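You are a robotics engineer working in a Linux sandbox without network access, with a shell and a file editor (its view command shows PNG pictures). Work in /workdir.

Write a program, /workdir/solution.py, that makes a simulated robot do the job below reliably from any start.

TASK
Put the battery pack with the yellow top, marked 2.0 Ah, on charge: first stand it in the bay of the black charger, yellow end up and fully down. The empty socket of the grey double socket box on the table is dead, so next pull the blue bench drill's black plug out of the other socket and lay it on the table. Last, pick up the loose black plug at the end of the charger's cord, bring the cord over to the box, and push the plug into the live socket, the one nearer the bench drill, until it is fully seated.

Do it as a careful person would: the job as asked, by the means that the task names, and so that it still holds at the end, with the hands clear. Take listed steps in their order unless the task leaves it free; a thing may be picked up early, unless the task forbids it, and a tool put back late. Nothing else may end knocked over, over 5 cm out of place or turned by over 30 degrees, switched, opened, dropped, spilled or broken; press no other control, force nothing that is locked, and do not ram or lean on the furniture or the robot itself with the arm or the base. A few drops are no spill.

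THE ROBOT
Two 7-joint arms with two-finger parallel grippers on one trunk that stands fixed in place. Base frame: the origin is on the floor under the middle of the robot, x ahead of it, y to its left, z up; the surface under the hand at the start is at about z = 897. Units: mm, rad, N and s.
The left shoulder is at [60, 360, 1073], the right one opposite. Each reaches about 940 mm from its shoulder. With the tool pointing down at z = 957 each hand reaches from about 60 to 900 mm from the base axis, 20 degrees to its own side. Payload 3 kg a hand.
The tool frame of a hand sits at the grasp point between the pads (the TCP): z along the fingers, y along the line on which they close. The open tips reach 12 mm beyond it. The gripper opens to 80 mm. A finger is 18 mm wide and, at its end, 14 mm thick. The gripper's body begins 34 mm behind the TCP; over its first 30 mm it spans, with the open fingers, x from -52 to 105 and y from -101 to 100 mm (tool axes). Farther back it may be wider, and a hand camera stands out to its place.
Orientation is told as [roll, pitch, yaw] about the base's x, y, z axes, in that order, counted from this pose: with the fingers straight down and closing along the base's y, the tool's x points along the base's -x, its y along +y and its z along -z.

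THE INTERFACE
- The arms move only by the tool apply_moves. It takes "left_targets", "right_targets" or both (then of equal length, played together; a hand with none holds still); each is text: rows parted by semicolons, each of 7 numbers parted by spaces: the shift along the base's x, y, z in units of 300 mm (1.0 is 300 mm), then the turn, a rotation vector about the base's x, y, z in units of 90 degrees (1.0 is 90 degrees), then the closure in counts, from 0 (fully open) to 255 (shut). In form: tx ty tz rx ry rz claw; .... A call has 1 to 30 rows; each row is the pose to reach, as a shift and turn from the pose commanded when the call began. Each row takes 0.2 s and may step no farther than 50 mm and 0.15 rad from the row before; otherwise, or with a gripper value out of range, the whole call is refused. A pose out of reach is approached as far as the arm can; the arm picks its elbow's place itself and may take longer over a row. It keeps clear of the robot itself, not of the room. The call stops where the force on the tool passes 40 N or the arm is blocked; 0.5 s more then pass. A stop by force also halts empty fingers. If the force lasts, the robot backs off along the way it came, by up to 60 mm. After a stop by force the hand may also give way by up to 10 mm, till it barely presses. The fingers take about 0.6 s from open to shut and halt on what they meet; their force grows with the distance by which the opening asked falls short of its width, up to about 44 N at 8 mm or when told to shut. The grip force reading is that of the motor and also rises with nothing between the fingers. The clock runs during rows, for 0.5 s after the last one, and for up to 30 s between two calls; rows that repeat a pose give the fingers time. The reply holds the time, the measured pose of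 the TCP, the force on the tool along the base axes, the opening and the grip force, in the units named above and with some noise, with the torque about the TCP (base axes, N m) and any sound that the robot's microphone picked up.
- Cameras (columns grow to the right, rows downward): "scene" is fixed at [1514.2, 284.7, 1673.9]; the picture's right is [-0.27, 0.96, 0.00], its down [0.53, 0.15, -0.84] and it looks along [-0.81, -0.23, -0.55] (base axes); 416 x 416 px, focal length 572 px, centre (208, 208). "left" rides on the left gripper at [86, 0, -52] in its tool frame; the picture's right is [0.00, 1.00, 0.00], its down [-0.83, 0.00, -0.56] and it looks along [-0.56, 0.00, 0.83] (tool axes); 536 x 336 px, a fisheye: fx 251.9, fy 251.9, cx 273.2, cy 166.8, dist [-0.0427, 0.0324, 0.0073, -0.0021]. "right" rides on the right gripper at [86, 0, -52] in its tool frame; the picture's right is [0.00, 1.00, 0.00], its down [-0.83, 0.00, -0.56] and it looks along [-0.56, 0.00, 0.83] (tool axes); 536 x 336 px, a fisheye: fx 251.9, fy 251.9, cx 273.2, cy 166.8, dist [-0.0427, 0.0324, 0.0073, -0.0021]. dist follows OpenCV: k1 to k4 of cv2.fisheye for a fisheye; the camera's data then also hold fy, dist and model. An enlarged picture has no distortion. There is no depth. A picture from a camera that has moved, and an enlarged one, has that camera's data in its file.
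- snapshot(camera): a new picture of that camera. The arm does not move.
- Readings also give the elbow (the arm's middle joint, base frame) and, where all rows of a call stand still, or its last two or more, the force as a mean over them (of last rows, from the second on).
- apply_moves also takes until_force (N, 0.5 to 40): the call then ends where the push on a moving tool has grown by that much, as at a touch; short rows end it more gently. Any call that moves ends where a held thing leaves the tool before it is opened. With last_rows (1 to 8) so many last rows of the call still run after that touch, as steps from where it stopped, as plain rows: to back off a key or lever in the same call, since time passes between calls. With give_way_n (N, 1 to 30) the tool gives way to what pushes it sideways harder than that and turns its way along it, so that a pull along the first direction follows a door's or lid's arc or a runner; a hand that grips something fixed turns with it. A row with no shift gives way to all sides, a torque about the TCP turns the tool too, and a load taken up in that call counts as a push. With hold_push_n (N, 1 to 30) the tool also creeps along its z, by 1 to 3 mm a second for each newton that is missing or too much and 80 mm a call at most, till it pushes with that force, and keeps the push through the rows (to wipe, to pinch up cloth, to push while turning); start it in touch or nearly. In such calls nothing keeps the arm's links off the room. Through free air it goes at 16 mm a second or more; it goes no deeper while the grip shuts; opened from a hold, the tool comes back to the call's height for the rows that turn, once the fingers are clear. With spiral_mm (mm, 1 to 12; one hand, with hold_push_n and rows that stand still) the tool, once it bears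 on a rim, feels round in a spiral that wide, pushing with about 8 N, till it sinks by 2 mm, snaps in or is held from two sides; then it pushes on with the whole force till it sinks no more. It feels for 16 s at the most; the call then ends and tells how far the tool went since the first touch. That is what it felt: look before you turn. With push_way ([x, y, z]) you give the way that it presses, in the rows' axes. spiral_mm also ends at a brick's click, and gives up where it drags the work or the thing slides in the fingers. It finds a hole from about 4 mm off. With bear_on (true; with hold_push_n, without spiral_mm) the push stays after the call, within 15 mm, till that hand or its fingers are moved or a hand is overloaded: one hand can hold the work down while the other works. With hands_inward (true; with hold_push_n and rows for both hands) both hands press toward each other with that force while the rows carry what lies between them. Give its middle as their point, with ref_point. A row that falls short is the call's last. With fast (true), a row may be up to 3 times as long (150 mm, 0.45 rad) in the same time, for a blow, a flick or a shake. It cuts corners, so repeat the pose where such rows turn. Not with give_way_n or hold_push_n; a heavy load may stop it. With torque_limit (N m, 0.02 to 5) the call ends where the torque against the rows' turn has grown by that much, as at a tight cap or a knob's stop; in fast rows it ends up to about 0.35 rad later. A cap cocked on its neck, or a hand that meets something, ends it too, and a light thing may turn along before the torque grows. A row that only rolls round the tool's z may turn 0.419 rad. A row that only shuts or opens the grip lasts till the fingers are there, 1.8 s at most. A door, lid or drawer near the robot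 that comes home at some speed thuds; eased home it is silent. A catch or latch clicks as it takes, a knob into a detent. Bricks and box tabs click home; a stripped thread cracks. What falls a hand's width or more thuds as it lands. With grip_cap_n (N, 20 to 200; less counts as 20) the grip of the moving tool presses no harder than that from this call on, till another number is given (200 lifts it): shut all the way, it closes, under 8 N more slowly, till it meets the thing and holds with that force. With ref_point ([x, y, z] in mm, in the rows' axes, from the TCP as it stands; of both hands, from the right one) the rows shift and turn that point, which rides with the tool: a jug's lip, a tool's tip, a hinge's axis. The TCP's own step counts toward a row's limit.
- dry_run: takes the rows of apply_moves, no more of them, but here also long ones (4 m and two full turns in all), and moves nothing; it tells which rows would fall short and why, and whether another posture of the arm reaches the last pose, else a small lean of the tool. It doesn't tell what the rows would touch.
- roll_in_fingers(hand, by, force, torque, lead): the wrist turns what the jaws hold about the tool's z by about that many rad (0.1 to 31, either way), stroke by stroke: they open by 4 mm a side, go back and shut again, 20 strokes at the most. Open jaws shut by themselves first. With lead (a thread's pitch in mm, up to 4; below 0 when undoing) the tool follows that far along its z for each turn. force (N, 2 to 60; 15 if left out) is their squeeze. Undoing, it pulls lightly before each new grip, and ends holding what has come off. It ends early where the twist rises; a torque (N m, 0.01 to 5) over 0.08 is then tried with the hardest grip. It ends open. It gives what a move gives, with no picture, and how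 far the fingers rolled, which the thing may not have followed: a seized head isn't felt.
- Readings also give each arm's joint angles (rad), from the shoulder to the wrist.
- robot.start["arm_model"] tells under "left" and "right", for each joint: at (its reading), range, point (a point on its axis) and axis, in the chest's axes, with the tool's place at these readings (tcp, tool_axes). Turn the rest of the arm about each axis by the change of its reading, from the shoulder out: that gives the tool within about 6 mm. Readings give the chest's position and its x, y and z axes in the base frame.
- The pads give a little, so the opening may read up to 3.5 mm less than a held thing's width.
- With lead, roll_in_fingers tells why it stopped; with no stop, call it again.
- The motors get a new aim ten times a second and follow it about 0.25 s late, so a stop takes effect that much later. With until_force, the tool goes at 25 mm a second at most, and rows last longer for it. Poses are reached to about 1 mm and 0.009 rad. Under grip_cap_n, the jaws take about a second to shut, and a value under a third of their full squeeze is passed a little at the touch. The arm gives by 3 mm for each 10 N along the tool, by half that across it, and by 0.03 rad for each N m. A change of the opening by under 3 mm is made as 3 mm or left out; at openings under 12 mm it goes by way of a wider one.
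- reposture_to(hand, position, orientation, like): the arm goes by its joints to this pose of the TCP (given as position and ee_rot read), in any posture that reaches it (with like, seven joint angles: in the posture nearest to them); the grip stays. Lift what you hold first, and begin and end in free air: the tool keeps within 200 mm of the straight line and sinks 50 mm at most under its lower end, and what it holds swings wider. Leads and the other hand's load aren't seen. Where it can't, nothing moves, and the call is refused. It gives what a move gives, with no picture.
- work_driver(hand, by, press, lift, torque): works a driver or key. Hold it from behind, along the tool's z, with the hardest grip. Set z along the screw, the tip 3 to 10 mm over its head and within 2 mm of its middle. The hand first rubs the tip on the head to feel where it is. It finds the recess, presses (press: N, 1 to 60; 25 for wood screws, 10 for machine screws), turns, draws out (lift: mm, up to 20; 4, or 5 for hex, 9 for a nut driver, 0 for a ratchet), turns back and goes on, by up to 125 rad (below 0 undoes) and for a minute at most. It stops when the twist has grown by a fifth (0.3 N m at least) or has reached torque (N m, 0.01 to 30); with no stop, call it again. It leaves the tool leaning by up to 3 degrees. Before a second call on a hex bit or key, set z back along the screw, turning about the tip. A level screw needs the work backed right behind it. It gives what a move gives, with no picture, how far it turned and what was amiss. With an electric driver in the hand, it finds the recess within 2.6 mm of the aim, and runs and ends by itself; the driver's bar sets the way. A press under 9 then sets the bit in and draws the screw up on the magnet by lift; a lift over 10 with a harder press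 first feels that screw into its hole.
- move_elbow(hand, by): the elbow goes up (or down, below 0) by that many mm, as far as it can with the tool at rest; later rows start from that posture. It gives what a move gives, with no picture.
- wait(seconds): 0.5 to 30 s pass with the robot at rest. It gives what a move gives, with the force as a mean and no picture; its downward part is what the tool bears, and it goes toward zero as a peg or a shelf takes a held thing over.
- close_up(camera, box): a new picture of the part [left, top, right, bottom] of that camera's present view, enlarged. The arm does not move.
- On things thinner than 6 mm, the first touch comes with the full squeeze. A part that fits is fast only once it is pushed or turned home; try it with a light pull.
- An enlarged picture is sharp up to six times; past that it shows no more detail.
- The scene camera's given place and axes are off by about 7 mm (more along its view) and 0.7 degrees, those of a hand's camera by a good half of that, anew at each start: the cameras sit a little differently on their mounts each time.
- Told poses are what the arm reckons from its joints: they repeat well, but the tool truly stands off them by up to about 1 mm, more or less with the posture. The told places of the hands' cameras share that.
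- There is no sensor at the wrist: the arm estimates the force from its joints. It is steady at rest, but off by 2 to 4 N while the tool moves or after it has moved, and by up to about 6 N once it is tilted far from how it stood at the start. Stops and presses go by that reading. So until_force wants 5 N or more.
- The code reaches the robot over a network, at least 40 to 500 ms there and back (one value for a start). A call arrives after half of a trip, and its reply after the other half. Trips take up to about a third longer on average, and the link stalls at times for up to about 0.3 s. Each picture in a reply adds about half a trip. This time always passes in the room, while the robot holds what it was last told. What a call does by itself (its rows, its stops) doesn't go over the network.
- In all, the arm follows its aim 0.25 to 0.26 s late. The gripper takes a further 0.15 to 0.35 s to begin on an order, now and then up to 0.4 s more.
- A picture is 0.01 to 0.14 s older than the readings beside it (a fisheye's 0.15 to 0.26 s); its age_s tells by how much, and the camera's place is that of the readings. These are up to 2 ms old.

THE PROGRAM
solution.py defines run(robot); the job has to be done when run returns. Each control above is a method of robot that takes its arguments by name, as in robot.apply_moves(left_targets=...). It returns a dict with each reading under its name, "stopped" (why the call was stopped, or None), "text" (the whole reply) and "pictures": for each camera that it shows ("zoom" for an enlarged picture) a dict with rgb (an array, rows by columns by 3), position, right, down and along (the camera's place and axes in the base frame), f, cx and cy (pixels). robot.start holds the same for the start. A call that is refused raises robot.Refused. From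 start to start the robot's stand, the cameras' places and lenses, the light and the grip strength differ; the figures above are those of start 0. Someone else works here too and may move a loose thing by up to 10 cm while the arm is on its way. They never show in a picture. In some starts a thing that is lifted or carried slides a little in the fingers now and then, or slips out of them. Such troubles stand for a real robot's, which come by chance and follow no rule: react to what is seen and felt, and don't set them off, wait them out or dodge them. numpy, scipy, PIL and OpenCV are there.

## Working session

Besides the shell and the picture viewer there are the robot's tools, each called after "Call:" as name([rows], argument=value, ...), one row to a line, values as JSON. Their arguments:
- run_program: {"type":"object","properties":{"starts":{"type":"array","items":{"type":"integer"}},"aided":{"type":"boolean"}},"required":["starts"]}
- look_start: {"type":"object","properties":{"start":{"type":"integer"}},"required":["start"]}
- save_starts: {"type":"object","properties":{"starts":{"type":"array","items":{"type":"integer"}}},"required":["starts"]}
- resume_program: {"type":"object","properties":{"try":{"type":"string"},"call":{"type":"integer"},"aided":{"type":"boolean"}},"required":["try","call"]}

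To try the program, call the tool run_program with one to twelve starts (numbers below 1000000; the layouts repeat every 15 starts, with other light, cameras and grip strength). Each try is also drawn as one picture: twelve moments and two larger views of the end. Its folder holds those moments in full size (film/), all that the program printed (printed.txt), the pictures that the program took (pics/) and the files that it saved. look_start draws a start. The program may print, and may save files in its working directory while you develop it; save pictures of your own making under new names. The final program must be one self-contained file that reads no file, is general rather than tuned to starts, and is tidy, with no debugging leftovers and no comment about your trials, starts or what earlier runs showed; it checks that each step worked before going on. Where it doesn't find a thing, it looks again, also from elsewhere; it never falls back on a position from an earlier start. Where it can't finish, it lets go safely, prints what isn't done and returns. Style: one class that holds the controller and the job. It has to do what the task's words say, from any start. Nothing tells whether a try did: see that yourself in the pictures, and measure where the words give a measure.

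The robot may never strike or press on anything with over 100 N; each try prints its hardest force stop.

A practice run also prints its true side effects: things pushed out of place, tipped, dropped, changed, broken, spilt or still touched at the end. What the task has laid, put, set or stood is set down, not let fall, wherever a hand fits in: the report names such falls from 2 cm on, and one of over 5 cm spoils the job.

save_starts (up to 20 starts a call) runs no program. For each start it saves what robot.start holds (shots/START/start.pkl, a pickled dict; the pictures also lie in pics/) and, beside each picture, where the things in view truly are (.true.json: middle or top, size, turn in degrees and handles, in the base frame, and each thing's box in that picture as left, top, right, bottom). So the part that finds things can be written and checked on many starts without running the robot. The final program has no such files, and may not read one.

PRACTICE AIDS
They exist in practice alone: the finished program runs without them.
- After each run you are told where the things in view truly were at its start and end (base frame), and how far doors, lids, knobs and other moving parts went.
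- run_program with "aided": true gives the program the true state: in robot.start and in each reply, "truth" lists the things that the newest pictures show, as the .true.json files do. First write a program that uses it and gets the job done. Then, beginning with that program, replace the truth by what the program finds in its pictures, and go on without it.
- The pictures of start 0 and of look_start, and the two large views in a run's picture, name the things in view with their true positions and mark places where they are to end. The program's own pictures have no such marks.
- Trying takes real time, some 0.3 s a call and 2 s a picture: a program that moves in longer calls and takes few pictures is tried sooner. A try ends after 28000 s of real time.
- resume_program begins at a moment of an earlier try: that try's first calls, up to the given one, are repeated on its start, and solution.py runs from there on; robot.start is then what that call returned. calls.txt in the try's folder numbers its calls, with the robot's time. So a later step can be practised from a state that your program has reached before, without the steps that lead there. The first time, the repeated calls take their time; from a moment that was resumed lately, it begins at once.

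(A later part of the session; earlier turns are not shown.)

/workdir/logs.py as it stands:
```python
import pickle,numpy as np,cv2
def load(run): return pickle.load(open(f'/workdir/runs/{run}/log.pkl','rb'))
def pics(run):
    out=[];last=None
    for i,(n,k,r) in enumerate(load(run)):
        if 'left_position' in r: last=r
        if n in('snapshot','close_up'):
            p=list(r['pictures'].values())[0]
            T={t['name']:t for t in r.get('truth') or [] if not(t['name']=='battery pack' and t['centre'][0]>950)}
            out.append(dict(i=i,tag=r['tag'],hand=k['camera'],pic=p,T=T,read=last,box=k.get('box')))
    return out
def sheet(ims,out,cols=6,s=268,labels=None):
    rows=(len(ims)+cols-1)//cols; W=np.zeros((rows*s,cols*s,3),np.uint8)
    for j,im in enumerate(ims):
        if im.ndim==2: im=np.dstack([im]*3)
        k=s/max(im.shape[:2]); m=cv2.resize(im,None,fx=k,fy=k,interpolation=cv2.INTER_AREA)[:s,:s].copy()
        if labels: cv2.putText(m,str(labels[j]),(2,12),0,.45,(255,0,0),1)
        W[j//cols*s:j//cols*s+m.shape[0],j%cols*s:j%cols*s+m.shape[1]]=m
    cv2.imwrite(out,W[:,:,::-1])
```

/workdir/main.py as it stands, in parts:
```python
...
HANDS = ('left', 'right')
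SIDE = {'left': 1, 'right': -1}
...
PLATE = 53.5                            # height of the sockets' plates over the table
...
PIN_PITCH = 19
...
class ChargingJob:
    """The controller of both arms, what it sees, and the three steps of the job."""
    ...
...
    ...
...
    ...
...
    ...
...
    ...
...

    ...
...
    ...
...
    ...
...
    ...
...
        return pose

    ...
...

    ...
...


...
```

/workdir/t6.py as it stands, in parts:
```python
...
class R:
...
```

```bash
        for _, hold, width in sorted(options, key=lambda option: option[0]):
            tool = thing.pose @ hold
            if self.in_reach(thing.hand, tool @ self.pose((0, 0, 55)), tool):
                return hold, width
        raise RuntimeError(f'the {thing.name} lies where the hand cannot take it')

    def still_there(self, thing):
        view = self.look(thing.hand, thing.pose[:3, 3], thing.radius + 10)
        pose, support = self.fit(thing, [view], thing.pose, SAME)
        if support < thing.trust or norm(pose[:3, 3] - thing.pose[:3, 3]) > 3:
            return False
        thing.pose = pose
        return True

    def grips(self, thing):
        """Whether the fingers still span the thing. If not, the hand opens and draws back."""
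        if thing.held is None:
            return False
        thing.pose = self.tool(thing.hand) @ thing.held
        if abs(self.readings[thing.hand + '_opening'] - thing.width) < 5:
            return True
        self.release(thing)
        return False

    def lift(self, thing):
        """Lifts the held thing straight up to the carrying height."""
        if not self.grips(thing):
            return False
        rise = max(self.table + CARRY - self.lowest(thing, thing.pose), 5)
        self.move(thing.hand, self.raised(self.tool(thing.hand), rise), np.clip(rise / 9, 4, 15))
        return self.measure_hold(thing)

    def measure_hold(self, thing):
        """Sees how the thing sits between the fingers now. False if it has slipped out."""
        if not self.grips(thing):
            return False
        view = self.look(thing.hand, thing.pose[:3, 3], thing.radius + 12)
        across = np.abs(thing.held[1, :3])
        slack = np.r_[8 - 7 * across, 0.02 + 0.3 * across]
        pose, support = self.fit(thing, [view], thing.pose, slack)
        if support < 0.8:
            seeds = np.repeat(thing.pose[None], 40, 0)
            found = self.recognise(thing, [view], seeds, slack)
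            pose, support = max((pose, support), found, key=lambda result: result[1])
        if support > thing.trust:
            thing.held = inv(self.tool(thing.hand)) @ pose
        return self.grips(thing)

    def bring(self, thing, goal):
        """Carries the held thing till it hangs over its goal. False if it is lost or held amiss."""
        for _ in range(4):
            if not self.can_place(thing, goal):
                return False
            held = thing.held
            rise = self.table + CARRY - self.lowest(thing, goal)
            self.move(thing.hand, self.raised(goal @ inv(held), rise), 20)
            if not self.measure_hold(thing):
                return False
            if norm((thing.held - held) @ (0, 0, -thing.foot, 1)) < 4:
                return True
        return False

    def can_place(self, thing, goal):
        tool = goal @ inv(thing.held)
        rise = self.table + CARRY - self.lowest(thing, goal)
        return (self.has_room(self.raised(tool, 6), thing.width)
                and self.in_reach(thing.hand, self.raised(tool, rise), tool))

    def lower(self, thing, goal, force):
        """Lowers the held thing onto its goal till it bears; tells how far above that it stopped."""
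        hand, tool = thing.hand, goal @ inv(thing.held)
        self.move(hand, self.raised(tool, self.tool(hand)[2, 3] - tool[2, 3]), 10)
        way = self.tool(hand)[2, 3] - tool[2, 3] + 12
        self.move(hand, self.raised(tool, -12), max(3, way / 23), until_force=force)
        return self.tool(hand)[2, 3] - tool[2, 3] if self.grips(thing) else np.inf

    def set_down(self, thing, wish):
        """Stands a thing, if it is still held, on a free patch of the table near the wished point."""
        for _ in range(3):
            if thing.held is None:
                return
            goal = self.choose_resting_pose(thing, wish)
            if self.bring(thing, goal):
                self.lower(thing, goal, 6)
                self.release(thing)
        if thing.held is not None:
            raise RuntimeError(f'the {thing.name} could not be set down')

    def choose_resting_pose(self, thing, wish):
        spot = self.free_spot(thing.hand, wish[:3], thing.radius + 15)
        facing = self.charger.pose if thing is self.battery else self.seat
        for tilt in (0,) if thing is self.battery else (0, -0.2, 0.2, -0.4, 0.4):
            for turn in np.radians((0, 30, -30, 60, -60, 90, -90, 135, -135, 180)):
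                yaw = np.arctan2(facing[1, 0], facing[0, 0]) + turn
                goal = self.pose(spot, (0, tilt, yaw))
                goal = self.raised(goal, self.table - self.lowest(thing, goal))
                if self.can_place(thing, goal):
                    return goal
        raise RuntimeError(f'there is no place to set the {thing.name} down')

    def release(self, thing):
        """Opens the hand and draws it back along its fingers."""
        hand = thing.hand
        if thing.held is not None:
            thing.pose, thing.held = self.tool(hand) @ thing.held, None
        self.grip(hand, thing.opening)
        self.move(hand, self.tool(hand) @ self.pose((0, 0, 45)), 12)

    def withdraw(self, hand):
        """Puts down whatever the hand still holds, right where it is, and parks the hand."""
        try:
            for thing in (self.battery, self.drill_plug, self.charger_plug):
                if thing.hand == hand and self.grips(thing):
                    drop = self.lowest(thing, thing.pose) - self.table + 10
                    self.move(hand, self.raised(self.tool(hand), -drop), 5, until_force=6)
                    self.release(thing)
            self.park(hand)
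        except self.robot.Refused as refusal:
            print(f'The {hand} hand could not be drawn back: {refusal}')

    # ------------------------------------------------------------------ room

    def ground(self, points, margin=0):
        """The height of the table, the socket box or the charger under each point."""
        solids = [(self.charger.pose, (17, 0), (68, 60), 50)]
        if self.live_socket is not None:
            solids.append(((self.dead_socket + self.live_socket) / 2, (0, 0), (52, 128), PLATE))
        else:
            solids.append((self.dead_socket, (0, 0), (52, 188), PLATE))
        heights = np.full(points.shape[:-1], self.table)
        for pose, centre, half, top in solids:
            local = self.place(inv(pose), points)[..., :2] - centre
            over = (np.abs(local) < np.add(half, margin)).all(-1)
            heights[over] = np.maximum(heights[over], self.table + top)
        return heights

    def has_room(self, tool, opening):
        """Whether the fingertips and the gripper's body stay clear of what is under them."""
        tips = [(x, side * (opening / 2 + y), -12) for x in (-9, 9) for y in (0, 14)
                for side in (-1, 1)]
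        body = [(x, y, z) for x in np.linspace(-105, 52, 6) for y in np.linspace(-100, 100, 7)
                for z in (34, 64)]
        points = self.place(tool, np.array(tips + body))
        gaps = points[:, 2] - self.ground(points, margin=2)
        return gaps[:len(tips)].min() > 0.5 and gaps[len(tips):].min() > 6

    def free_spot(self, hand, wish, room):
        """The point of bare table nearest to the wished one that has that much room round it."""
        top = self.top_view(self.overview[hand], self.table)
        bare = top.seen & (top.dark < -0.2) & (top.yellow < 0)
        bare &= self.ground(top.points, margin=10) == self.table
        clearance = 2 * ndimage.distance_transform_edt(bare)
        cost = norm(top.points[..., :2] - wish[:2], axis=2) + 6 * np.maximum(room - clearance, 0)
        return top.points[np.unravel_index(cost.argmin(), cost.shape)]

    def lowest(self, thing, pose):
        return min(self.place(pose, thing.points)[:, 2].min(), (pose @ (0, 0, -thing.foot, 1))[2])

    # ------------------------------------------------------------------ finding things

    def overviews(self, hand, near=None):
        """Wide pictures of the table: first from over the given point, then from the lookouts."""
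        self.grip(hand, 80)
        for _ in range(2):
            if near is not None:
                self.take_stand(hand, np.r_[near[:2], self.table], (0, 130, 330, 0, 0))
                yield self.look(hand)
            for x, y in LOOKOUTS[hand]:
                self.travel(hand, self.pose((x, SIDE[hand] * y, self.table + 300)))
                yield self.look(hand)

    def locate(self, thing, other=None):
        """Measures a thing's pose. Of two alike, it is the one nearer to where it was last."""
        last = None if thing.pose is None else thing.pose[:3, 3]
        rival = None if other is None or other.pose is None else other.pose[:3, 3]
        for wide in self.overviews(thing.hand, last):
            points = self.blobs(wide, thing)
            if last is not None:
                points.sort(key=lambda point: norm(point[:2] - last[:2]))
                points = points[:2] + [last]
            if rival is not None:
                points = [point for point in points if norm(point[:2] - rival[:2]) > 35]
            for point in points[:3]:
                pose, support = self.inspect(thing, point, wide.pose[:3, 3])
                if support > thing.trust and (rival is None or norm(pose[:3, 3] - rival) > 25):
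                    thing.pose = pose
                    return
        raise RuntimeError(f'the {thing.name} was not found')

    def inspect(self, thing, point, eye):
        """Looks closely, from three sides, at what was seen at the point from the eye."""
        views = []
        for stand in INSPECTION_STANDS:
            self.take_stand(thing.hand, point, stand, max(1, thing.radius / 75))
            views.append(self.look(thing.hand, point, thing.radius + 40))
        turns = np.radians(np.arange(0, 360, 15))
        seeds = [self.pose((*point[:2], self.table + thing.foot), (0, 0, turn)) for turn in turns]
        if thing is self.charger:
            return self.recognise(thing, views, np.array(seeds * 4), FLAT)
        seeds += [self.pose(point, (0, 0, turn)) for turn in turns]
        for rotation in Rotation.random(250, random_state=self.random):
            along = (self.table + self.random.uniform(15, 90) - point[2]) / (eye[2] - point[2])
            seeds.append(self.pose(point + along * (eye - point), rotation.as_euler('xyz')))
        if thing.pose is not None:
            seeds += [thing.pose] * 10
        pose, support = self.recognise(thing, views, np.array(seeds), FREE)
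        if thing is self.battery:
            return self.label_to_front(pose, views), support
        return self.pins_to_ground(thing, pose, views)

    def label_to_front(self, pose, views):
        """Of the battery's two look-alike poses, the one with the printed face on the +x side."""
        def facing(option):
            view, side = option
            sight = view.pose[:3, 3] - pose[:3, 3] - 30 * pose[:3, 2] - 24 * side * pose[:3, 0]
            return side * pose[:3, 0] @ sight / norm(sight)

        view, side = max(((view, side) for view in views for side in (-1, 1)), key=facing)
        face = np.array([[(24 * side, y, z) for y in range(-19, 20)] for z in range(20, 40)])
        shade = self.sample(view, view.colour[..., 0], self.place(pose, face))
        printed = np.mean(shade < 0.6 * np.percentile(shade, 85)) > 0.1
        return pose if printed == (side > 0) else pose @ self.pose(angles=(0, 0, np.pi))

    def pins_to_ground(self, plug, pose, views):
        """A plug's outline is the same upside down: it is upright if its pins have room below."""
        flipped = pose @ self.pose(angles=(np.pi, 0, 0))
        upright, inverted = (pose, flipped) if pose[2, 2] > 0 else (flipped, pose)
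        fits = self.lowest(plug, upright) > self.table - 5
        return self.fit(plug, views, upright if fits else inverted, FREE)

    def find_empty_socket(self):
        for wide in self.overviews('right'):
            top = self.top_view(wide, self.table + PLATE)
            plate = self.disc_mean(top.grey * top.seen, 36)
            dots = ndimage.grey_closing(top.shade, 7) - top.shade
            score = (plate > 0.6) * self.disc_mean(dots, 14) * (self.disc_mean(top.dark, 30) < 0.1)
            for point in self.peaks(top, score, 0.002)[:4]:
                holes = self.find_holes(self.look('right', point, 60), point, 45)
                if holes is not None:
                    x, y, _ = holes[1] - holes[0]
                    return self.pose(holes.mean(0), (0, 0, np.arctan2(-x, y)))
        raise RuntimeError('the socket box was not found')

    def find_holes(self, view, centre, half):
        """A socket's two holes on the level plane through the centre, ordered along y, or None."""
        points = self.grid(centre, half, 0.25)
        shade = self.sample(view, view.colour[..., 0], points)
        disc = cv2.getStructuringElement(cv2.MORPH_ELLIPSE, (41, 41))
        dark = 1 - shade / np.maximum(cv2.morphologyEx(shade, cv2.MORPH_CLOSE, disc), 0.05)
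        dots = ndimage.gaussian_filter(dark, 6) - ndimage.gaussian_filter(dark, 14)
        peaks = [tuple(p) for p in np.argwhere((dots == ndimage.maximum_filter(dots, 21))
                                               & (dots > 0.04))]
        pairs = [(min(dots[a], dots[b]), a, b) for a in peaks for b in peaks
                 if a[::-1] < b[::-1] and abs(norm(points[a] - points[b]) - PIN_PITCH) < 2]
        if not pairs:
            return None
        holes = []
        for peak in max(pairs)[1:]:
            near = norm(points - points[peak], axis=2) < 4.5
            weight = np.clip(2 * dark[near] / np.percentile(dark[near], 90) - 0.5, 0, 1)
            holes.append(weight @ points[near] / weight.sum())
        return np.array(holes)

    def calibrate(self, hand):
        """Finds how the camera sits on its mount, and the socket's pose, from several sides."""
        start = np.r_[np.zeros(6), self.dead_socket[:3, 3],
                      np.arctan2(self.dead_socket[1, 0], self.dead_socket[0, 0])]
        slack = np.array([4, 4, 6, 0.007, 0.007, 0.007, 50, 50, 1.5, 1])
        sightings = []

        def errors(x):
            socket = self.pose(x[6:9], (0, 0, x[9]))
            holes = self.place(socket, np.outer((-0.5, 0.5), (0, PIN_PITCH, 0)))
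            found = [(x - start) / slack]
            for view, pixels in sightings:
                view.pose = view.told @ self.nudge(x[:6])
                miss = (self.project(view, holes) - pixels) / self.scale(view, x[6:9])
                found += [miss.mean(0) / 0.25, (miss[1] - miss[0]) / 0.08]
            return np.concatenate(found)

        for stand in CALIBRATION_STANDS + INSPECTION_STANDS:
            centre = self.dead_socket[:3, 3]
            self.take_stand(hand, centre, stand)
            view = self.look(hand, centre, 45)
            holes = self.find_holes(view, centre, 35)
            if holes is None:
                continue
            holes = holes[np.argsort(holes @ self.dead_socket[:3, 1])]
            sightings.append((view, self.project(view, holes)))
            x = least_squares(errors, start, x_scale=slack, loss='soft_l1', f_scale=3).x
            self.mount[hand] = self.nudge(x[:6])
            self.dead_socket = self.pose(x[6:9], (0, 0, x[9]))
            if len(sightings) >= 5:
                self.table = x[8] - PLATE
                return
        raise RuntimeError("the empty socket's holes could not be measured")

    # ------------------------------------------------------------------ pictures

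    def look(self, hand, point=None, radius=0):
        """A wide picture from the hand's camera, or an enlarged one of a ball round the point."""
        if point is None:
            picture = self.robot.snapshot(camera=hand)['pictures'][hand]
        else:
            wide = self.view(hand, self.robot.start['pictures'][hand])
            wide.pose = self.tool(hand) @ self.camera[hand] @ self.mount[hand]
            size = np.array(wide.rgb.shape[1::-1])
            half = wide.focal * np.arctan(radius / norm(point - wide.pose[:3, 3]))
            half = int(np.clip(half, 45, size.min() // 2))
            centre = np.clip(self.project(wide, point), half, size - half).astype(int)
            box = [int(edge) for edge in (*(centre - half), *(centre + half))]
            picture = self.robot.close_up(camera=hand, box=box)['pictures']['zoom']
        view = self.view(hand, picture)
        self.classify(hand, view, wide=point is None)
        if point is None:
            view.hidden = self.finger_outlines(hand, view)
            self.overview[hand] = view
        return view

    def view(self, hand, picture):
        told = self.told_pose(picture)
        return SimpleNamespace(rgb=picture['rgb'], told=told, pose=told @ self.mount[hand],
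                               focal=picture['f'], centre=np.array([picture['cx'], picture['cy']]),
                               dist=picture.get('dist'), hidden=[])

    def classify(self, hand, view, wide):
        """Adds brightness and warmth against the table, and maps (-1 to 1) of dark and yellow."""
        rgb = cv2.GaussianBlur(view.rgb.astype(np.float32), (0, 0), 0.6 if wide else 1.5)
        if wide or hand not in self.wood:
            patch = view if wide else self.view(hand, self.robot.start['pictures'][hand])
            ahead = np.r_[patch.pose[:2, 3] + (130, 0), self.table]
            pixels = self.sample(patch, patch.rgb, self.grid(ahead, 150, 5))
            self.wood[hand] = np.median(pixels.reshape(-1, 3), axis=0).astype(np.float32)
        rgb /= self.wood[hand]
        rgb /= np.percentile(rgb.mean(2), 80)
        shade = rgb.mean(2)
        red, green, blue = np.log(rgb + 0.15).transpose(2, 0, 1)
        warmth = red - blue
        dark = (0.5 - shade) / 0.15 + np.clip((-warmth - 0.08) / 0.12, -0.7, 1.2)
        view.grey = np.clip((-warmth - 0.04) / 0.08, 0, 1)
        view.dark = np.clip(dark, view.grey - 1, 1)
        view.yellow = np.clip((green - blue - 1.5 * np.maximum(red - green, 0) - 0.15) / 0.1, -1, 1)
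        view.colour = np.dstack([shade, warmth])

    def finger_outlines(self, hand, view):
        outlines = []
        for side in (-1, 1):
            inner = self.readings[hand + '_opening'] / 2
            finger = np.r_[self.block((26, 24, 1), (0, side * (inner + 6), -15), 0),
                           self.block((30, 60, 1), (0, side * (inner + 25), 30), 0)]
            outlines.append(self.hull(view, self.place(self.tool(hand), finger))[0])
        return outlines

    def top_view(self, wide, height):
        """The wide picture's maps laid onto a level plane, at 2 mm a cell."""
        points = self.grid(np.r_[wide.pose[:2, 3] + (150, 0), height], 380, 2)
        pixels = self.project(wide, points)
        seen = norm(pixels - wide.centre, axis=2) < wide.focal
        seen &= (pixels > 2).all(2) & (pixels < np.array(wide.rgb.shape[1::-1]) - 2).all(2)
        for outline in wide.hidden:
            seen &= ~self.inside(outline, pixels)
        maps = {'shade': wide.colour[..., 0], 'grey': wide.grey, 'dark': wide.dark,
                'yellow': wide.yellow}
        return SimpleNamespace(points=points, seen=seen, **{
            name: self.sample(wide, image, points) for name, image in maps.items()})

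    def blobs(self, wide, thing):
        """Patches of the thing's colour and size in a wide picture, the likeliest first."""
        inner, outer, height = thing.blob
        top = self.top_view(wide, self.table + height)
        mask = np.clip(getattr(top, thing.parts[0][0]) + 0.5, 0, 1) * top.seen
        core = self.disc_mean(mask, inner)
        wider = outer + 14
        ring = wider ** 2 * self.disc_mean(mask, wider) - outer ** 2 * self.disc_mean(mask, outer)
        score = ndimage.gaussian_filter(core - 1.5 * ring / (wider ** 2 - outer ** 2), inner / 5)
        return self.peaks(top, score * (core > 0.6), 0.25)

    # ------------------------------------------------------------------ fitting shapes

    def recognise(self, thing, views, seeds, slack):
        """The thing's pose from rough guesses, and the share of its outline that lies on edges."""
        layers = [self.colour_layers(thing, view) for view in views]
        poses = seeds
        for turn, spread in enumerate(np.geomspace(1.2, 0.1, 12)):
            steps = self.random.normal(size=(len(poses), 12, 6)) * slack * spread
            steps[:, 0] = 0
            trials = poses[:, None] @ self.nudge(steps)
            scores = sum(self.sample(view, image, self.place(trials, probes).reshape(-1, len(probes), 3))
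                         .mean(1) for view, pairs in zip(views, layers) for image, probes in pairs)
            scores = scores.reshape(-1, 12)
            order = np.argsort(-scores.max(1))[:max(40, len(seeds) >> turn // 2)]
            poses = trials[order, scores[order].argmax(1)]
        distinct = []
        for pose in poses:
            if all(np.abs(self.place(pose - seen, thing.points)).max() > 6 for seen in distinct):
                distinct.append(pose)
        results = [self.fit(thing, views, pose, slack) for pose in distinct[:8]]
        return max(results, key=lambda result: result[1])

    def colour_layers(self, thing, view):
        """For each part, a map of where it may show in the view and the points to try on it."""
        layers = []
        for colour, points in thing.parts:
            image = getattr(view, colour)
            if colour != thing.parts[0][0]:
                image = np.maximum(image, 0.5 * view.yellow)
            image = cv2.GaussianBlur(image, (0, 0), 5)
            image[[0, -1]] = image[:, [0, -1]] = -0.5
            middle = points.mean(0)
            layers.append((image, middle + np.r_[0.93 * (points[::3] - middle),
                                                 0.55 * (points[::7] - middle)]))
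        return layers

    def fit(self, thing, views, start, slack):
        """Draws the thing's outline onto the edges in the views; gives its pose and support."""
        x, support = np.zeros(6), 0
        for reach in np.geomspace(max(5, thing.radius / 10), 1.2, 8):
            pose = start @ self.nudge(x)
            shifted = start @ self.nudge(x + 1e-4 * np.eye(6))
            slopes, gaps, strengths = [], [], []
            for view in views:
                points, normals, yellow = self.outline(thing, view, pose)
                if len(points) < 10:
                    continue
                scale = self.scale(view, pose[:3, 3])
                pixels = self.project(view, self.place(pose, points))
                gap, strength = self.find_edges(view, pixels, normals, yellow, max(5, reach * scale))
                moved = self.project(view, self.place(shifted, points)) - pixels
                slopes.append((moved * normals).sum(2).T / 1e-4 / scale)
                gaps.append(gap / scale)
                strengths.append(strength)
            if len(gaps) < len(views):
                return pose, 0
            slope, gap, strength = map(np.concatenate, (slopes, gaps, strengths))
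            step = np.zeros(6)
            for _ in range(5):
                weight = strength / (1 + (4 * (gap - slope @ step) / reach) ** 2)
                step = np.linalg.solve(slope.T * weight @ slope + np.diag(slack ** -2.0),
                                       slope.T @ (weight * gap) - x / slack ** 2)
            x += step
            support = np.mean(strength * (np.abs(gap - slope @ step) < 0.7))
        return start @ self.nudge(x), support

    def outline(self, thing, view, pose):
        """Points along the thing's visible outline, their normals, and which of them are yellow."""
        placed = [self.place(pose, points) for _, points in thing.parts]
        hulls = [self.hull(view, points) for points in placed]
        depths = [norm(points.mean(0) - view.pose[:3, 3]) for points in placed]
        found = []
        for k, ((colour, points), (corners, index)) in enumerate(zip(thing.parts, hulls)):
            sides = np.roll(corners, -1, 0) - corners
            lengths = norm(sides, axis=1) + 1e-9
            ends = np.cumsum(lengths)
            stations = np.arange(1, min(ends[-1], 5000), 9.0)
            j = np.searchsorted(ends, stations)
            share = (1 - (ends[j] - stations) / lengths[j])[:, None]
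            pixels = corners[j] + share * sides[j]
            shown = (pixels > 4).all(1) & (pixels < np.array(view.rgb.shape[1::-1]) - 4).all(1)
            covers = [hulls[m][0] for m, (other, _) in enumerate(thing.parts)
                      if m != k and (other == colour or depths[m] < depths[k])]
            for cover in covers + view.hidden:
                shown &= ~self.inside(cover, pixels, 4)
            on_part = points[index[j]] * (1 - share) + points[np.roll(index, -1)[j]] * share
            normals = sides[j, ::-1] * (1, -1) / lengths[j, None]
            found.append((on_part[shown], normals[shown], np.full(shown.sum(), colour == 'yellow')))
        return map(np.concatenate, zip(*found))

    @staticmethod
    def find_edges(view, pixels, normals, yellow, reach):
        """How far along each normal the thing's edge lies, in pixels, and how plain it is."""
        step = max(1, reach / 16)
        offsets = np.arange(-20, 21) * step
        lines = pixels[:, None] + normals[:, None] * offsets[:, None] - 0.5
        tangents = (normals[:, ::-1] * (1, -1))[:, None]
        profile = sum(cv2.remap(view.colour, (lines + shift * tangents).astype(np.float32), None,
                                cv2.INTER_LINEAR, borderMode=cv2.BORDER_REPLICATE)
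                      for shift in (-3, 0, 3)) / 3
        profile[..., 0] /= 2 * np.sqrt(profile[..., 0].mean(1, keepdims=True)) + 0.05
        blur = max(1, 2 / step)
        rise = 3.5 * blur * ndimage.gaussian_filter1d(profile, blur, 1, order=1)
        brighter, warmer = rise[..., 0], rise[..., 1]
        edge = np.where(yellow[:, None], 0.5 * np.abs(brighter) + 0.7 * np.maximum(-warmer, 0),
                        np.maximum(brighter, 0) + 0.7 * np.maximum(warmer, 0))
        before, middle, after = edge[:, :-2], edge[:, 1:-1], edge[:, 2:]
        peaks = middle * (middle >= before) * (middle > after)
        best = np.arange(len(edge)), (peaks * np.exp(-(offsets[1:-1] / reach) ** 2)).argmax(1)
        bend = np.minimum(before[best] - 2 * middle[best] + after[best], -1e-6)
        between = np.clip((before[best] - after[best]) / (2 * bend), -0.5, 0.5)
        return offsets[1:-1][best[1]] + step * between, np.clip(peaks[best] / 0.15, 0, 1)

    # ------------------------------------------------------------------ moving

    def tool(self, hand):
        return self.pose(self.readings[hand + '_position'], self.readings[hand + '_ee_rot'])

    def path(self, hand, start, goal, step, turn=0.12):
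        """Poses from start to goal; the wrist goes the way round that its range allows."""
        ends = [Rotation.from_matrix(pose[:3, :3]).as_euler('xyz') for pose in (start, goal)]
        for angles in ends:
            low = -SIDE[hand] * 1.3 - np.pi
            angles[2] = (angles[2] - low) % (2 * np.pi) + low
        shift, swing = goal[:3, 3] - start[:3, 3], ends[1] - ends[0]
        count = int(np.ceil(max(norm(shift) / step, np.abs(swing).sum() / turn, 1)))
        return [self.pose(start[:3, 3] + share * shift, ends[0] + share * swing)
                for share in np.arange(1, count + 1) / count]

    def rows(self, hand, poses):
        rows = []
        for pose in poses:
            turn = Rotation.from_matrix(pose[:3, :3] @ self.tool(hand)[:3, :3].T).as_rotvec()
            numbers = (*(pose[:3, 3] - self.aim[hand]) / 300, *turn / (np.pi / 2))
            rows.append(' '.join(f'{number:.5f}' for number in numbers) + f' {self.claw[hand]}')
        return {hand + '_targets': ';'.join(rows)}

    def send(self, hand, poses, **options):
        """Plays the poses and keeps track of the commanded position. False if it was stopped."""
        self.readings = self.robot.apply_moves(**self.rows(hand, poses), **options)
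        reached = self.tool(hand)[:3, 3]
        miss = poses[-1][:3, 3] - reached
        free = self.readings['stopped'] is None
        self.aim[hand] = reached + 0.65 * miss if free and norm(miss) < 3 else reached
        return free

    def commanded(self, hand):
        pose = self.tool(hand)
        pose[:3, 3] = self.aim[hand]
        return pose

    def move(self, hand, goal, step=35, **options):
        """Goes straight to the goal. False if it was stopped on the way."""
        while True:
            poses = self.path(hand, self.commanded(hand), goal, step)
            if len(poses) <= 24:
                return self.send(hand, poses + [goal], **options)
            before = self.tool(hand)
            if not self.send(hand, poses[:20], **options):
                return False
            if np.abs(self.tool(hand) - before).max() < 0.5:
                return False

    def travel(self, hand, goal):
        """Brings the empty hand to the goal over everything that stands on the table."""
        safe = self.table + SAFE[hand]
        here = self.commanded(hand)
        if here[2, 3] < safe - 5:
            self.move(hand, self.raised(here, safe - here[2, 3]), 20)
        if goal[2, 3] < safe - 5:
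            self.move(hand, self.raised(goal, safe - goal[2, 3]))
            self.move(hand, goal, 8, until_force=15)
        else:
            self.move(hand, goal)

    def in_reach(self, hand, *goals):
        poses = [self.commanded(hand)]
        for goal in goals:
            poses += self.path(hand, poses[-1], goal, 150, 0.8)
        return 'fall short' not in self.robot.dry_run(**self.rows(hand, poses[1:]))['text']

    def take_stand(self, hand, point, stand, scale=1):
        """Puts the camera at a stand round the point, drawn toward the shoulder if out of reach."""
        bearing, back, height, yaw, pitch = stand
        heading = np.arctan2(point[1] - SIDE[hand] * 360, point[0] - 60)
        around = self.pose(point, (0, 0, heading + bearing))
        for nearer in range(0, 200, 25):
            eye = (around @ (-back * scale, 0, height * scale, 1))[:3]
            eye[:2] -= nearer * np.array([np.cos(heading), np.sin(heading)])
            tool = self.pose(eye, (0, pitch, heading + yaw)) @ self.pose(-self.camera[hand][:3, 3])
            tool[2, 3] = max(tool[2, 3], self.table + SAFE[hand] - 4)
            if self.in_reach(hand, tool):
                break
        self.travel(hand, tool)

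    def grip(self, hand, opening):
        claw = int(round(255 * (1 - opening / 80)))
        if claw != self.claw[hand]:
            self.claw[hand] = claw
            self.send(hand, [self.commanded(hand)] * 3)

    def park(self, hand):
        self.travel(hand, self.pose((450, SIDE[hand] * 360, self.table + 300)))

    # ------------------------------------------------------------------ geometry

    @staticmethod
    def thing(name, hand, parts, **traits):
        """A thing's convex parts and traits.

        blob: inner and outer radius of its patch in a top view, and the height at which to look;
        trust: the least support at which a fit counts; foot: from its origin down to the table;
        grip_at: the height of the grasp over its origin; widths: across its y, then its x.
        """
        points = np.concatenate([part for _, part in parts])
        return SimpleNamespace(name=name, hand=hand, parts=parts, points=points, pose=None,
                               held=None, radius=norm(points, axis=1).max(), **traits)

    @staticmethod
    def block(size, centre, rounding):
        """Points on the corners of a rounded block."""
        octant = np.array([(i, j, 3 - i - j) for i in range(4) for j in range(4 - i)], float)
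        octant /= norm(octant, axis=1, keepdims=True)
        signs = np.array([(x, y, z) for x in (-1, 1) for y in (-1, 1) for z in (-1, 1)])
        corner = np.array(size) / 2 - rounding + rounding * octant
        return (signs[:, None] * corner).reshape(-1, 3) + centre

    @staticmethod
    def sleeve(start, end, height, radius):
        """Points on the rims of a cylinder along x."""
        return np.array([(x, radius * np.cos(angle), height + radius * np.sin(angle))
                         for x in (start, end) for angle in np.arange(16) * np.pi / 8])

    @staticmethod
    def pose(position=(0, 0, 0), angles=(0, 0, 0)):
        pose = np.eye(4)
        pose[:3, :3] = Rotation.from_euler('xyz', angles).as_matrix()
        pose[:3, 3] = position
        return pose

    @staticmethod
    def nudge(steps):
        """Poses from shifts and rotation vectors, six numbers each."""
        poses = np.tile(np.eye(4), (*steps.shape[:-1], 1, 1))
        rotations = Rotation.from_rotvec(steps[..., 3:].reshape(-1, 3)).as_matrix()
        poses[..., :3, :3] = rotations.reshape(*steps.shape[:-1], 3, 3)
        poses[..., :3, 3] = steps[..., :3]
        return poses

    @staticmethod
    def told_pose(picture):
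        pose = np.eye(4)
        axes = np.array([picture['right'], picture['down'], picture['along']]).T
        pose[:3, :3] = Rotation.from_matrix(axes).as_matrix()
        pose[:3, 3] = picture['position']
        return pose

    @staticmethod
    def raised(pose, height):
        pose = pose.copy()
        pose[2, 3] += height
        return pose

    @staticmethod
    def place(pose, points):
        return points @ np.swapaxes(pose[..., :3, :3], -1, -2) + pose[..., None, :3, 3]

    @staticmethod
    def grid(centre, half, cell):
        steps = np.arange(-half, half + cell / 2, cell)
        x, y = np.meshgrid(steps, steps, indexing='ij')
        return np.dstack([x, y, 0 * x]) + centre

    @staticmethod
    def project(view, points):
        local = (points - view.pose[:3, 3]) @ view.pose[:3, :3]
        if view.dist is None:
            return view.focal * local[..., :2] / np.maximum(local[..., 2:], 1) + view.centre
        spread = norm(local[..., :2], axis=-1, keepdims=True) + 1e-9
        angle = np.arctan2(spread, local[..., 2:])
        bent = angle * (1 + sum(k * angle ** (2 * n + 2) for n, k in enumerate(view.dist)))
        return view.focal * local[..., :2] * bent / spread + view.centre

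    @staticmethod
    def scale(view, point):
        """Pixels per mm at the point."""
        return view.focal / max((point - view.pose[:3, 3]) @ view.pose[:3, 2], 20)

    def sample(self, view, image, points):
        pixels = (self.project(view, points) - 0.5).astype(np.float32)
        return cv2.remap(image, pixels, None, cv2.INTER_LINEAR, borderMode=cv2.BORDER_REPLICATE)

    def hull(self, view, points):
        pixels = self.project(view, points)
        index = cv2.convexHull(pixels.astype(np.float32), returnPoints=False)[:, 0]
        return pixels[index], index

    @staticmethod
    def inside(corners, pixels, margin=0):
        normals = (np.roll(corners, -1, 0) - corners)[:, ::-1] * (1, -1)
        normals /= norm(normals, axis=1, keepdims=True) + 1e-9
        return (pixels @ normals.T - (corners * normals).sum(1) < margin).all(-1)

    @staticmethod
    def disc_mean(cells, radius):
        """The mean of a top view's map over a disc of that radius round each cell."""
        disc = cv2.getStructuringElement(cv2.MORPH_ELLIPSE, (radius // 2 * 2 + 1,) * 2)
        return cv2.filter2D(cells.astype(np.float32), -1, disc / disc.sum())

    @staticmethod
    def peaks(top, score, least):
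        found = (score == ndimage.maximum_filter(score, 21)) & (score > least)
        return list(top.points[found][np.argsort(-score[found])])


def run(robot):
    ChargingJob(robot).run()
E
cat > t6.py <<'E'
import pickle,sys,json,glob,numpy as np,cv2,time
from logs import sheet
from main import *
np.set_printoptions(precision=1,suppress=True,linewidth=170)
class R:
    def __init__(s,st): s.start=st
    def snapshot(s,camera): return {'pictures':{camera:s.start['pictures'][camera]}}
ims=[]
for k in range(15):
    st=pickle.load(open(f'shots/{k}/start.pkl','rb')); j=ChargingJob(R(st))
    wl=j.look('left'); wr=j.look('right')
    top=j.top_view(wr,j.table+PLATE)
    plate=j.disc_mean(top.grey*top.seen,36); dots=ndimage.grey_closing(top.shade,7)-top.shade
    score=(plate>.6)*j.disc_mean(dots,14)*(j.disc_mean(top.dark,30)<.1)
    f=lambda L:[tuple(int(x) for x in p[:2]) for p in L[:4]]
    print(k,'bat',f(j.blobs(wl,j.battery)),'chg',f(j.blobs(wl,j.charger)),'plug',f(j.blobs(wr,j.drill_plug)),'sock',f(j.peaks(top,score,.002)),j.wood['left'],j.wood['right'])
    u=lambda m:np.clip(m*127+128,0,255).astype(np.uint8)
    ims+=[np.dstack([u(wl.dark),u(wl.yellow),u(wl.grey*2-1)]),np.dstack([u(wr.dark),u(wr.yellow),u(wr.grey*2-1)])]
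ims=[np.vstack(ims[i:i+2]) for i in range(0,30,2)]
sheet(ims,'view/a.png',5,380)
E
python t6.py
```

```text
0 bat [] chg [(677, 173), (875, 609), (1065, 273)] plug [(540, -73), (1024, -311), (1024, -241), (498, -529)] sock [(480, 0), (738, 10), (786, -27), (812, 28)] [159. 142. 110.] [138. 125.  96.]
1 bat [(464, 281)] chg [(816, 597), (634, 171)] plug [(496, -71), (650, -547), (838, -547), (584, 106)] sock [(702, -143), (444, -3), (698, 16), (788, -161)] [165. 156. 128.] [163. 161. 131.]
2 bat [(465, 320)] chg [(633, 220), (801, 676)] plug [(493, -20), (585, 152), (627, -482), (809, -534)] sock [(709, -86), (767, -12), (793, -104), (717, -144)] [176. 153. 114.] [193. 171. 132.]
3 bat [(518, 270)] chg [(686, 176), (856, 586), (1052, 214), (942, 426)] plug [(532, -71), (624, 108), (818, -139), (648, -535)] sock [(804, -275), (780, -201), (838, -145), (748, -165)] [209. 191. 150.] [189. 183. 148.]
4 bat [(464, 267)] chg [(636, 167), (818, 621)] plug [(492, -72), (598, 94), (672, 94), (1026, -342)] sock [(714, -132), (764, -192), (750, -18), (750, -64)] [165. 147. 117.] [180. 174. 142.]
5 bat [(460, 324)] chg [(620, 220), (782, 630), (762, -129), (490, 630)] plug [(489, -25), (585, 166), (819, -491), (667, -493)] sock [(713, -85), (749, -149), (747, 26), (701, 64)] [154. 148. 117.] [187. 177. 140.]
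6 bat [(510, 268)] chg [(664, 170), (946, 302)] plug [(537, -70), (535, -408), (497, 205), (621, 99)] sock [(749, -136), (833, -158), (755, -54), (793, -190)] [162. 154. 122.] [157. 149. 121.]
7 bat [] chg [(638, 175), (824, 579), (1060, 185)] plug [(480, -66), (576, 110), (652, -542), (848, -572)] sock [(710, -132), (742, -12), (770, 46), (716, -190)] [202. 187. 155.] [193. 180. 148.]
8 bat [(454, 312)] chg [(632, 216), (912, 486)] plug [(1113, -24), (603, 145), (1041, -52), (1019, -302)] sock [(717, -82), (1045, -294), (753, 31), (1039, -148)] [174. 163. 131.] [190. 180. 147.]
9 bat [(510, 271)] chg [(864, 587), (678, 169), (814, -172), (1042, 227)] plug [(544, -71), (752, -217), (636, 96), (834, -127)] sock [(764, -135), (804, -197), (852, -151), (792, -65)] [164. 152. 122.] [170. 156. 124.]
10 bat [(457, 266)] chg [(625, 168), (793, 572), (883, 418), (985, 212)] plug [(483, -66), (591, 99), (1003, -336), (655, 99)] sock [(753, -194), (705, -142), (701, -118), (747, -16)] [202. 187. 155.] [175. 163. 131.]
11 bat [(455, 322)] chg [(635, 224), (815, 666)] plug [(493, -25), (629, -485), (583, 142), (815, -535)] sock [(711, -91), (789, -111), (727, -19), (699, 64)] [207. 200. 162.] [202. 190. 156.]
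12 bat [(456, 273)] chg [(814, 577), (632, 167), (776, -182)] plug [(487, -66), (579, 110), (597, -534), (775, -568)] sock [(711, -132), (797, -154), (667, 74), (729, -56)] [184. 165. 119.] [190. 166. 122.]
13 bat [(460, 316)] chg [(628, 216)] plug [(1019, -303), (885, -501), (777, -73), (1017, -171)] sock [(1079, -217), (1053, -219), (723, -81), (773, -149)] [189. 175. 145.] [201. 191. 160.]
14 bat [(458, 323)] chg [(624, 221)] plug [(1116, -30), (604, 143), (1040, -52), (1018, -302)] sock [(1042, -264), (1098, -70), (1036, -160), (1116, -206)] [192. 178. 131.] [231. 214. 168.]
```

View /workdir/view/a.png

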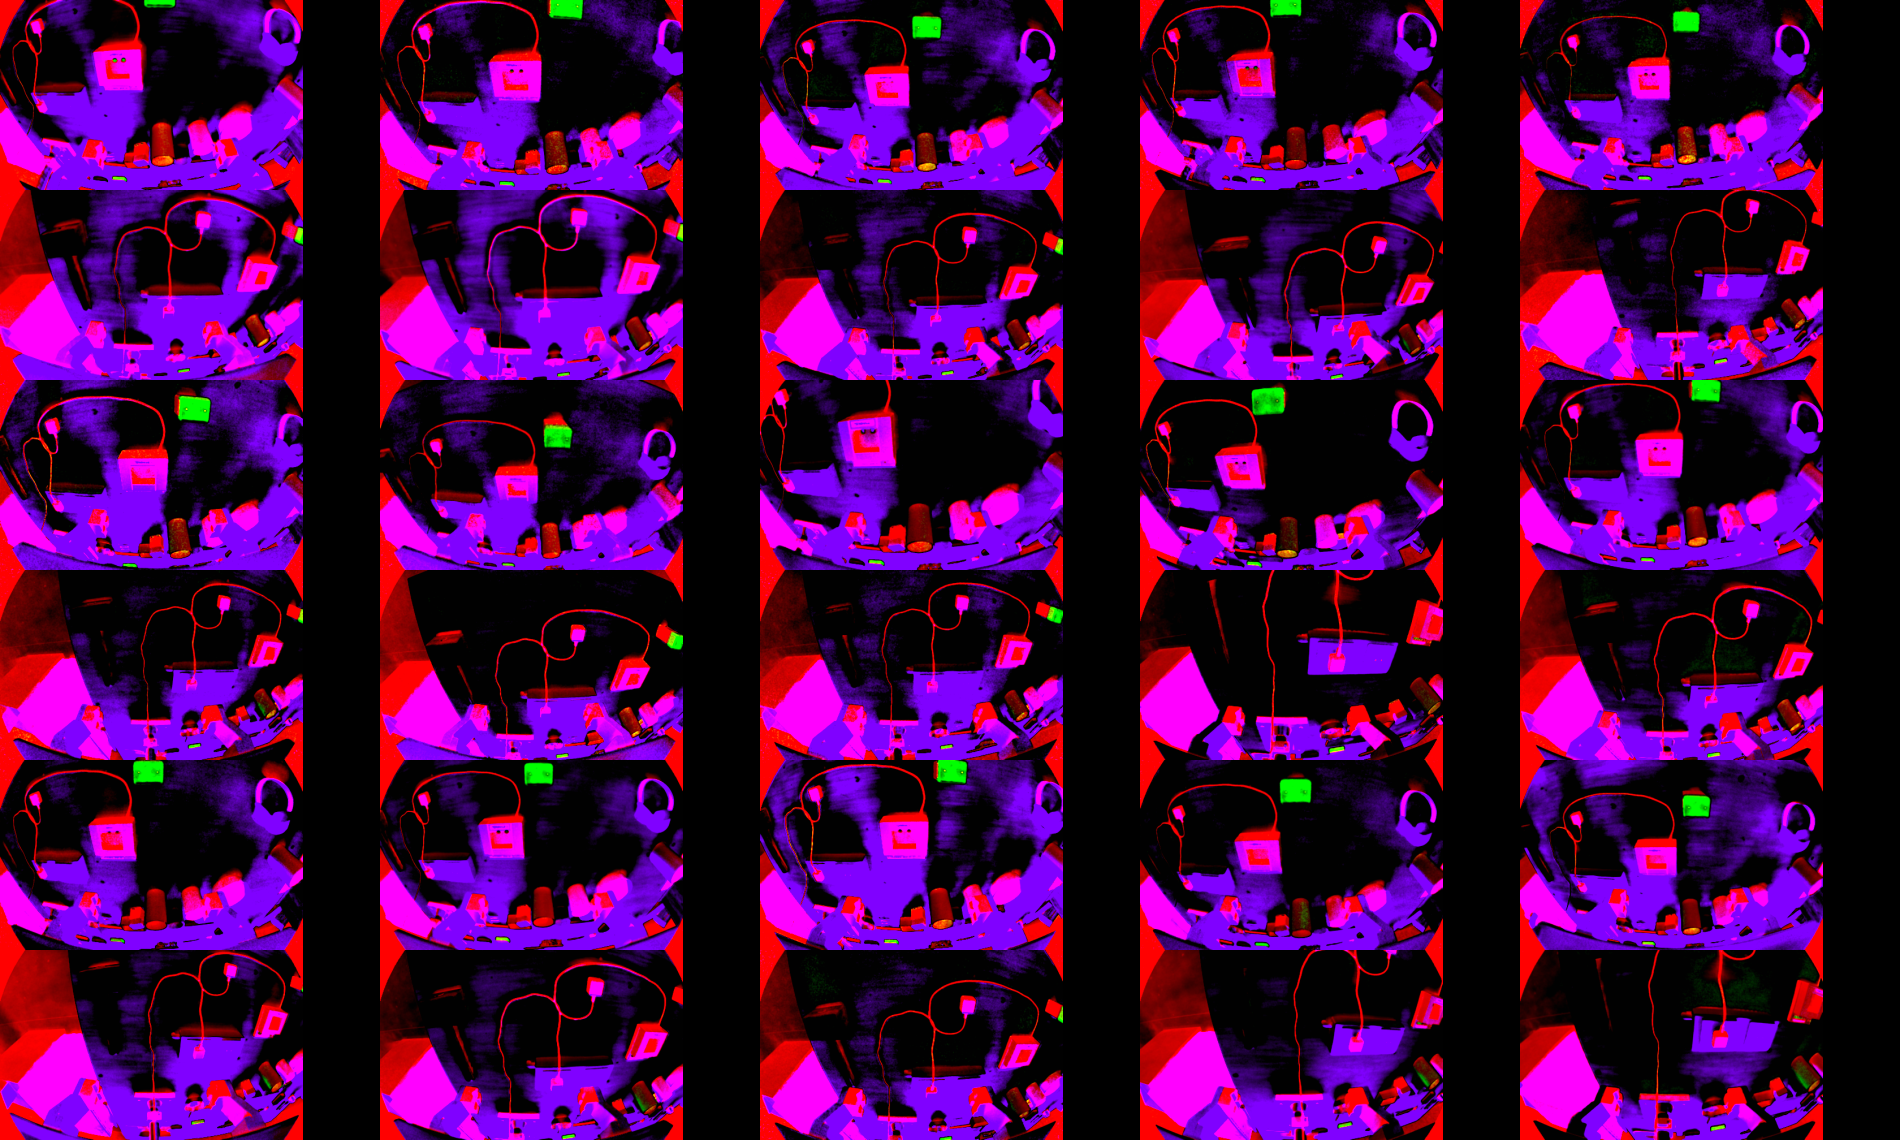

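```bash
cd /workdir; python - <<'E'
s=open('main.py').read()
a=s.index("    def find_empty_socket(self):"); b=s.index("    def find_holes(")
s=s[:a]+'''    def find_empty_socket(self):
        for wide in self.overviews('right'):
            for point in self.dot_pairs(wide)[:3]:
                holes = self.find_holes(self.look('right', point, 50), point, 30)
                if holes is not None:
                    x, y, _ = holes[1] - holes[0]
                    return self.pose(holes.mean(0), (0, 0, np.arctan2(-x, y)))
        raise RuntimeError('the socket box was not found')

    def dot_pairs(self, wide):
        """Places where a wide picture shows two dots, a plug's pins apart, on a bright plate."""
        top = self.top_view(wide, self.table + PLATE)
        xx, xy, yy = (ndimage.gaussian_filter(top.shade, 1.3, order=order)
                      for order in ((2, 0), (1, 1), (0, 2)))
        dots = ndimage.maximum_filter((xx + yy) / 2 - np.hypot((xx - yy) / 2, xy), 2)
        score = np.zeros_like(dots)
        for angle in np.arange(12) * np.pi / 12:
            apart = PIN_PITCH / 4 * np.array([np.cos(angle), np.sin(angle)])
            pair = (ndimage.shift(dots, sign * apart, order=1) for sign in (-1, 1))
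            score = np.maximum(score, np.minimum(*pair))
        plain = (self.disc_mean(top.shade > 0.6, 30) > 0.92) & (self.disc_mean(top.seen, 30) > 0.99)
        return self.peaks(top, score * plain, 0.002)

'''+s[b:]
s=s.replace("""        seen &= (pixels > 2)""","""        seen &= norm(points[..., :2] - (60, SIDE[wide.hand] * 250), axis=2) < 900
        seen &= (pixels > 2)""")
s=s.replace("return SimpleNamespace(rgb=picture['rgb'], told=told, pose=told @ self.mount[hand],\n                               focal=picture['f'], centre=np.array([picture['cx'], picture['cy']]),\n                               dist=picture.get('dist'), hidden=[])",
"return SimpleNamespace(hand=hand, rgb=picture['rgb'], told=told, hidden=[],\n                               pose=told @ self.mount[hand], dist=picture.get('dist'),\n                               focal=picture['f'], centre=np.array([picture['cx'], picture['cy']]))")
s=s.replace("""        view.grey = np.clip((-warmth - 0.04) / 0.08, 0, 1)
        view.dark = np.clip(dark, view.grey - 1, 1)""","""        view.dark = np.clip(dark, np.clip((-warmth - 0.12) / 0.1, 0, 1) - 1, 1)""")
s=s.replace("""        maps = {'shade': wide.colour[..., 0], 'grey': wide.grey, 'dark': wide.dark,
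                'yellow': wide.yellow}""","""        maps = {'shade': wide.colour[..., 0], 'dark': wide.dark, 'yellow': wide.yellow}""")
s=s.replace("""        mask = np.clip(getattr(top, thing.parts[0][0]) + 0.5, 0, 1) * top.seen
        core = self.disc_mean(mask, inner)
""","""        mask = np.clip(getattr(top, thing.parts[0][0]) + 0.5, 0, 1)
        core = self.disc_mean(mask * top.seen, inner)
""")
open('main.py','w').write(s)
t=open('t6.py').read()
a=t.index("    top=j.top_view"); b=t.index("    f=lambda")
t=t[:a]+t[b:]
t=t.replace("f(j.peaks(top,score,.002)),j.wood['left'],j.wood['right']","f(j.dot_pairs(wr))")
t=t[:t.index("    u=lambda")]
t+='''
from logs import pics,load
for r in('008_start0','008_start2','008_start4'):
    P=pics(r)
    for i in(0,1,36):
        st=dict(P[i]['read']); st['pictures']={h:P[i]['pic'] for h in HANDS}; j=ChargingJob(R(st)); w=j.look(P[i]['hand'])
        print(r,i,'bat',f(j.blobs(w,j.battery)),'chg',f(j.blobs(w,j.charger)),'plug',f(j.blobs(w,j.drill_plug)),'sock',f(j.dot_pairs(w)))
'''
open('t6.py','w').write(t)
E
python t6.py
```

```text
0 bat [] chg [(681, 173)] plug [(538, -71), (722, 96), (628, 96), (684, -529)] sock [(790, -25), (792, -25), (792, -397), (736, 30)]
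1 bat [(464, 281)] chg [(636, 171), (816, 597)] plug [(494, -71), (650, -547), (682, 104), (586, 102)] sock [(696, 38), (564, -425), (776, -63), (776, -61)]
2 bat [(465, 320)] chg [(633, 222)] plug [(493, -20), (627, -484), (585, 152), (679, 154)] sock [(691, 86), (791, -66), (547, -424), (539, -370)]
3 bat [(518, 270)] chg [(686, 176)] plug [(532, -71), (624, 108), (702, 108), (648, -537)] sock [(596, -385), (588, -473), (582, -429), (556, -347)]
4 bat [(464, 267)] chg [(638, 167)] plug [(496, -72), (598, 94), (674, 94), (780, -126)] sock [(750, -18), (752, -18), (768, -404), (556, -368)]
5 bat [(460, 324)] chg [(622, 224), (762, -129), (780, 630)] plug [(489, -25), (779, -83), (585, 166), (667, 166)] sock [(749, 26), (751, 26), (757, -365), (693, 76)]
6 bat [(510, 268)] chg [(668, 170), (946, 274)] plug [(537, -70), (535, -408), (497, 205), (717, 99)] sock [(423, -216), (613, -418), (587, -390), (587, -388)]
7 bat [] chg [(642, 173), (806, 571)] plug [(480, -66), (780, -128), (576, 110), (670, 112)] sock [(744, -12), (746, -12), (756, -402), (690, 26)]
8 bat [(454, 312)] chg [(632, 216)] plug [(773, -76), (735, -486), (685, 143), (599, 143)] sock [(751, 33), (753, 33), (719, -12), (709, 75)]
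9 bat [(510, 269)] chg [(682, 169), (856, 587), (814, -172)] plug [(544, -71), (750, -217), (636, 96), (732, 96)] sock [(836, -193), (834, -193), (614, -477), (616, -477)]
10 bat [(457, 266)] chg [(627, 166)] plug [(483, -66), (593, 99), (665, 99), (773, -126)] sock [(747, -14), (745, -14), (561, -412), (753, -412)]
11 bat [(455, 322)] chg [(635, 224)] plug [(493, -25), (783, -85), (629, -485), (583, 142)] sock [(691, 74), (689, 74), (789, -69), (539, -347)]
12 bat [(456, 273)] chg [(630, 171), (806, 577), (774, -182)] plug [(487, -66), (579, 110), (677, 114), (597, -534)] sock [(563, -424), (537, -432), (537, -394), (559, -460)]
13 bat [(460, 316)] chg [(630, 214)] plug [(775, -75), (727, -501)] sock [(755, 30), (753, 30), (785, -147), (709, 70)]
14 bat [(458, 323)] chg [(626, 223)] plug [(774, -76), (604, 143), (738, -490), (668, 143)] sock [(754, 31), (752, 31), (766, -358), (710, 73)]
008_start0 0 bat [(503, 273)] chg [(665, 167), (923, 287)] plug [(481, 275), (533, -66), (887, 289), (513, 575)] sock [(533, 299), (533, 301), (419, 453), (715, 233)]
008_start0 1 bat [] chg [(672, 141), (714, -540), (804, -142)] plug [(500, 219), (536, -72), (652, -540), (718, 97)] sock [(580, -392), (468, -414), (758, -64), (758, -66)]
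008_start0 36 bat [(698, 198)] chg [(668, 138), (714, -539)] plug [(526, -81), (702, -203), (652, -539), (532, -409)] sock [(790, -141), (792, -141), (570, -91), (570, -89)]
008_start2 0 bat [(463, 322)] chg [(629, 222)] plug [(493, -7), (833, 330), (465, 606), (781, -119)] sock [(483, 352), (483, 350), (485, 304), (383, 484)]
008_start2 1 bat [] chg [(633, 219), (693, -540), (775, -80)] plug [(495, -20), (645, -482), (679, 151), (587, 149)] sock [(693, 83), (553, -308), (797, -82), (547, -422)]
008_start2 36 bat [(638, 220)] chg [(634, 220), (692, -539)] plug [(486, -35), (666, -153), (646, -483), (682, 152)] sock [(754, -87), (756, -87), (694, 84), (554, -309)]
008_start4 0 bat [(465, 268)] chg [(635, 166)] plug [(493, -65), (843, 286), (549, -119), (465, 562)] sock [(483, 292), (483, 294), (485, 246), (383, 442)]
008_start4 1 bat [] chg [(631, 151), (707, -540), (769, -130)] plug [(495, -68), (461, 219), (649, -540), (793, -134)] sock [(749, -14), (751, -14), (691, 39), (571, -416)]
008_start4 36 bat [(647, 220)] chg [(631, 146), (707, -539)] plug [(483, -75), (669, -199), (649, -539), (587, 106)] sock [(753, -133), (751, -133), (751, -17), (533, -85)]
```

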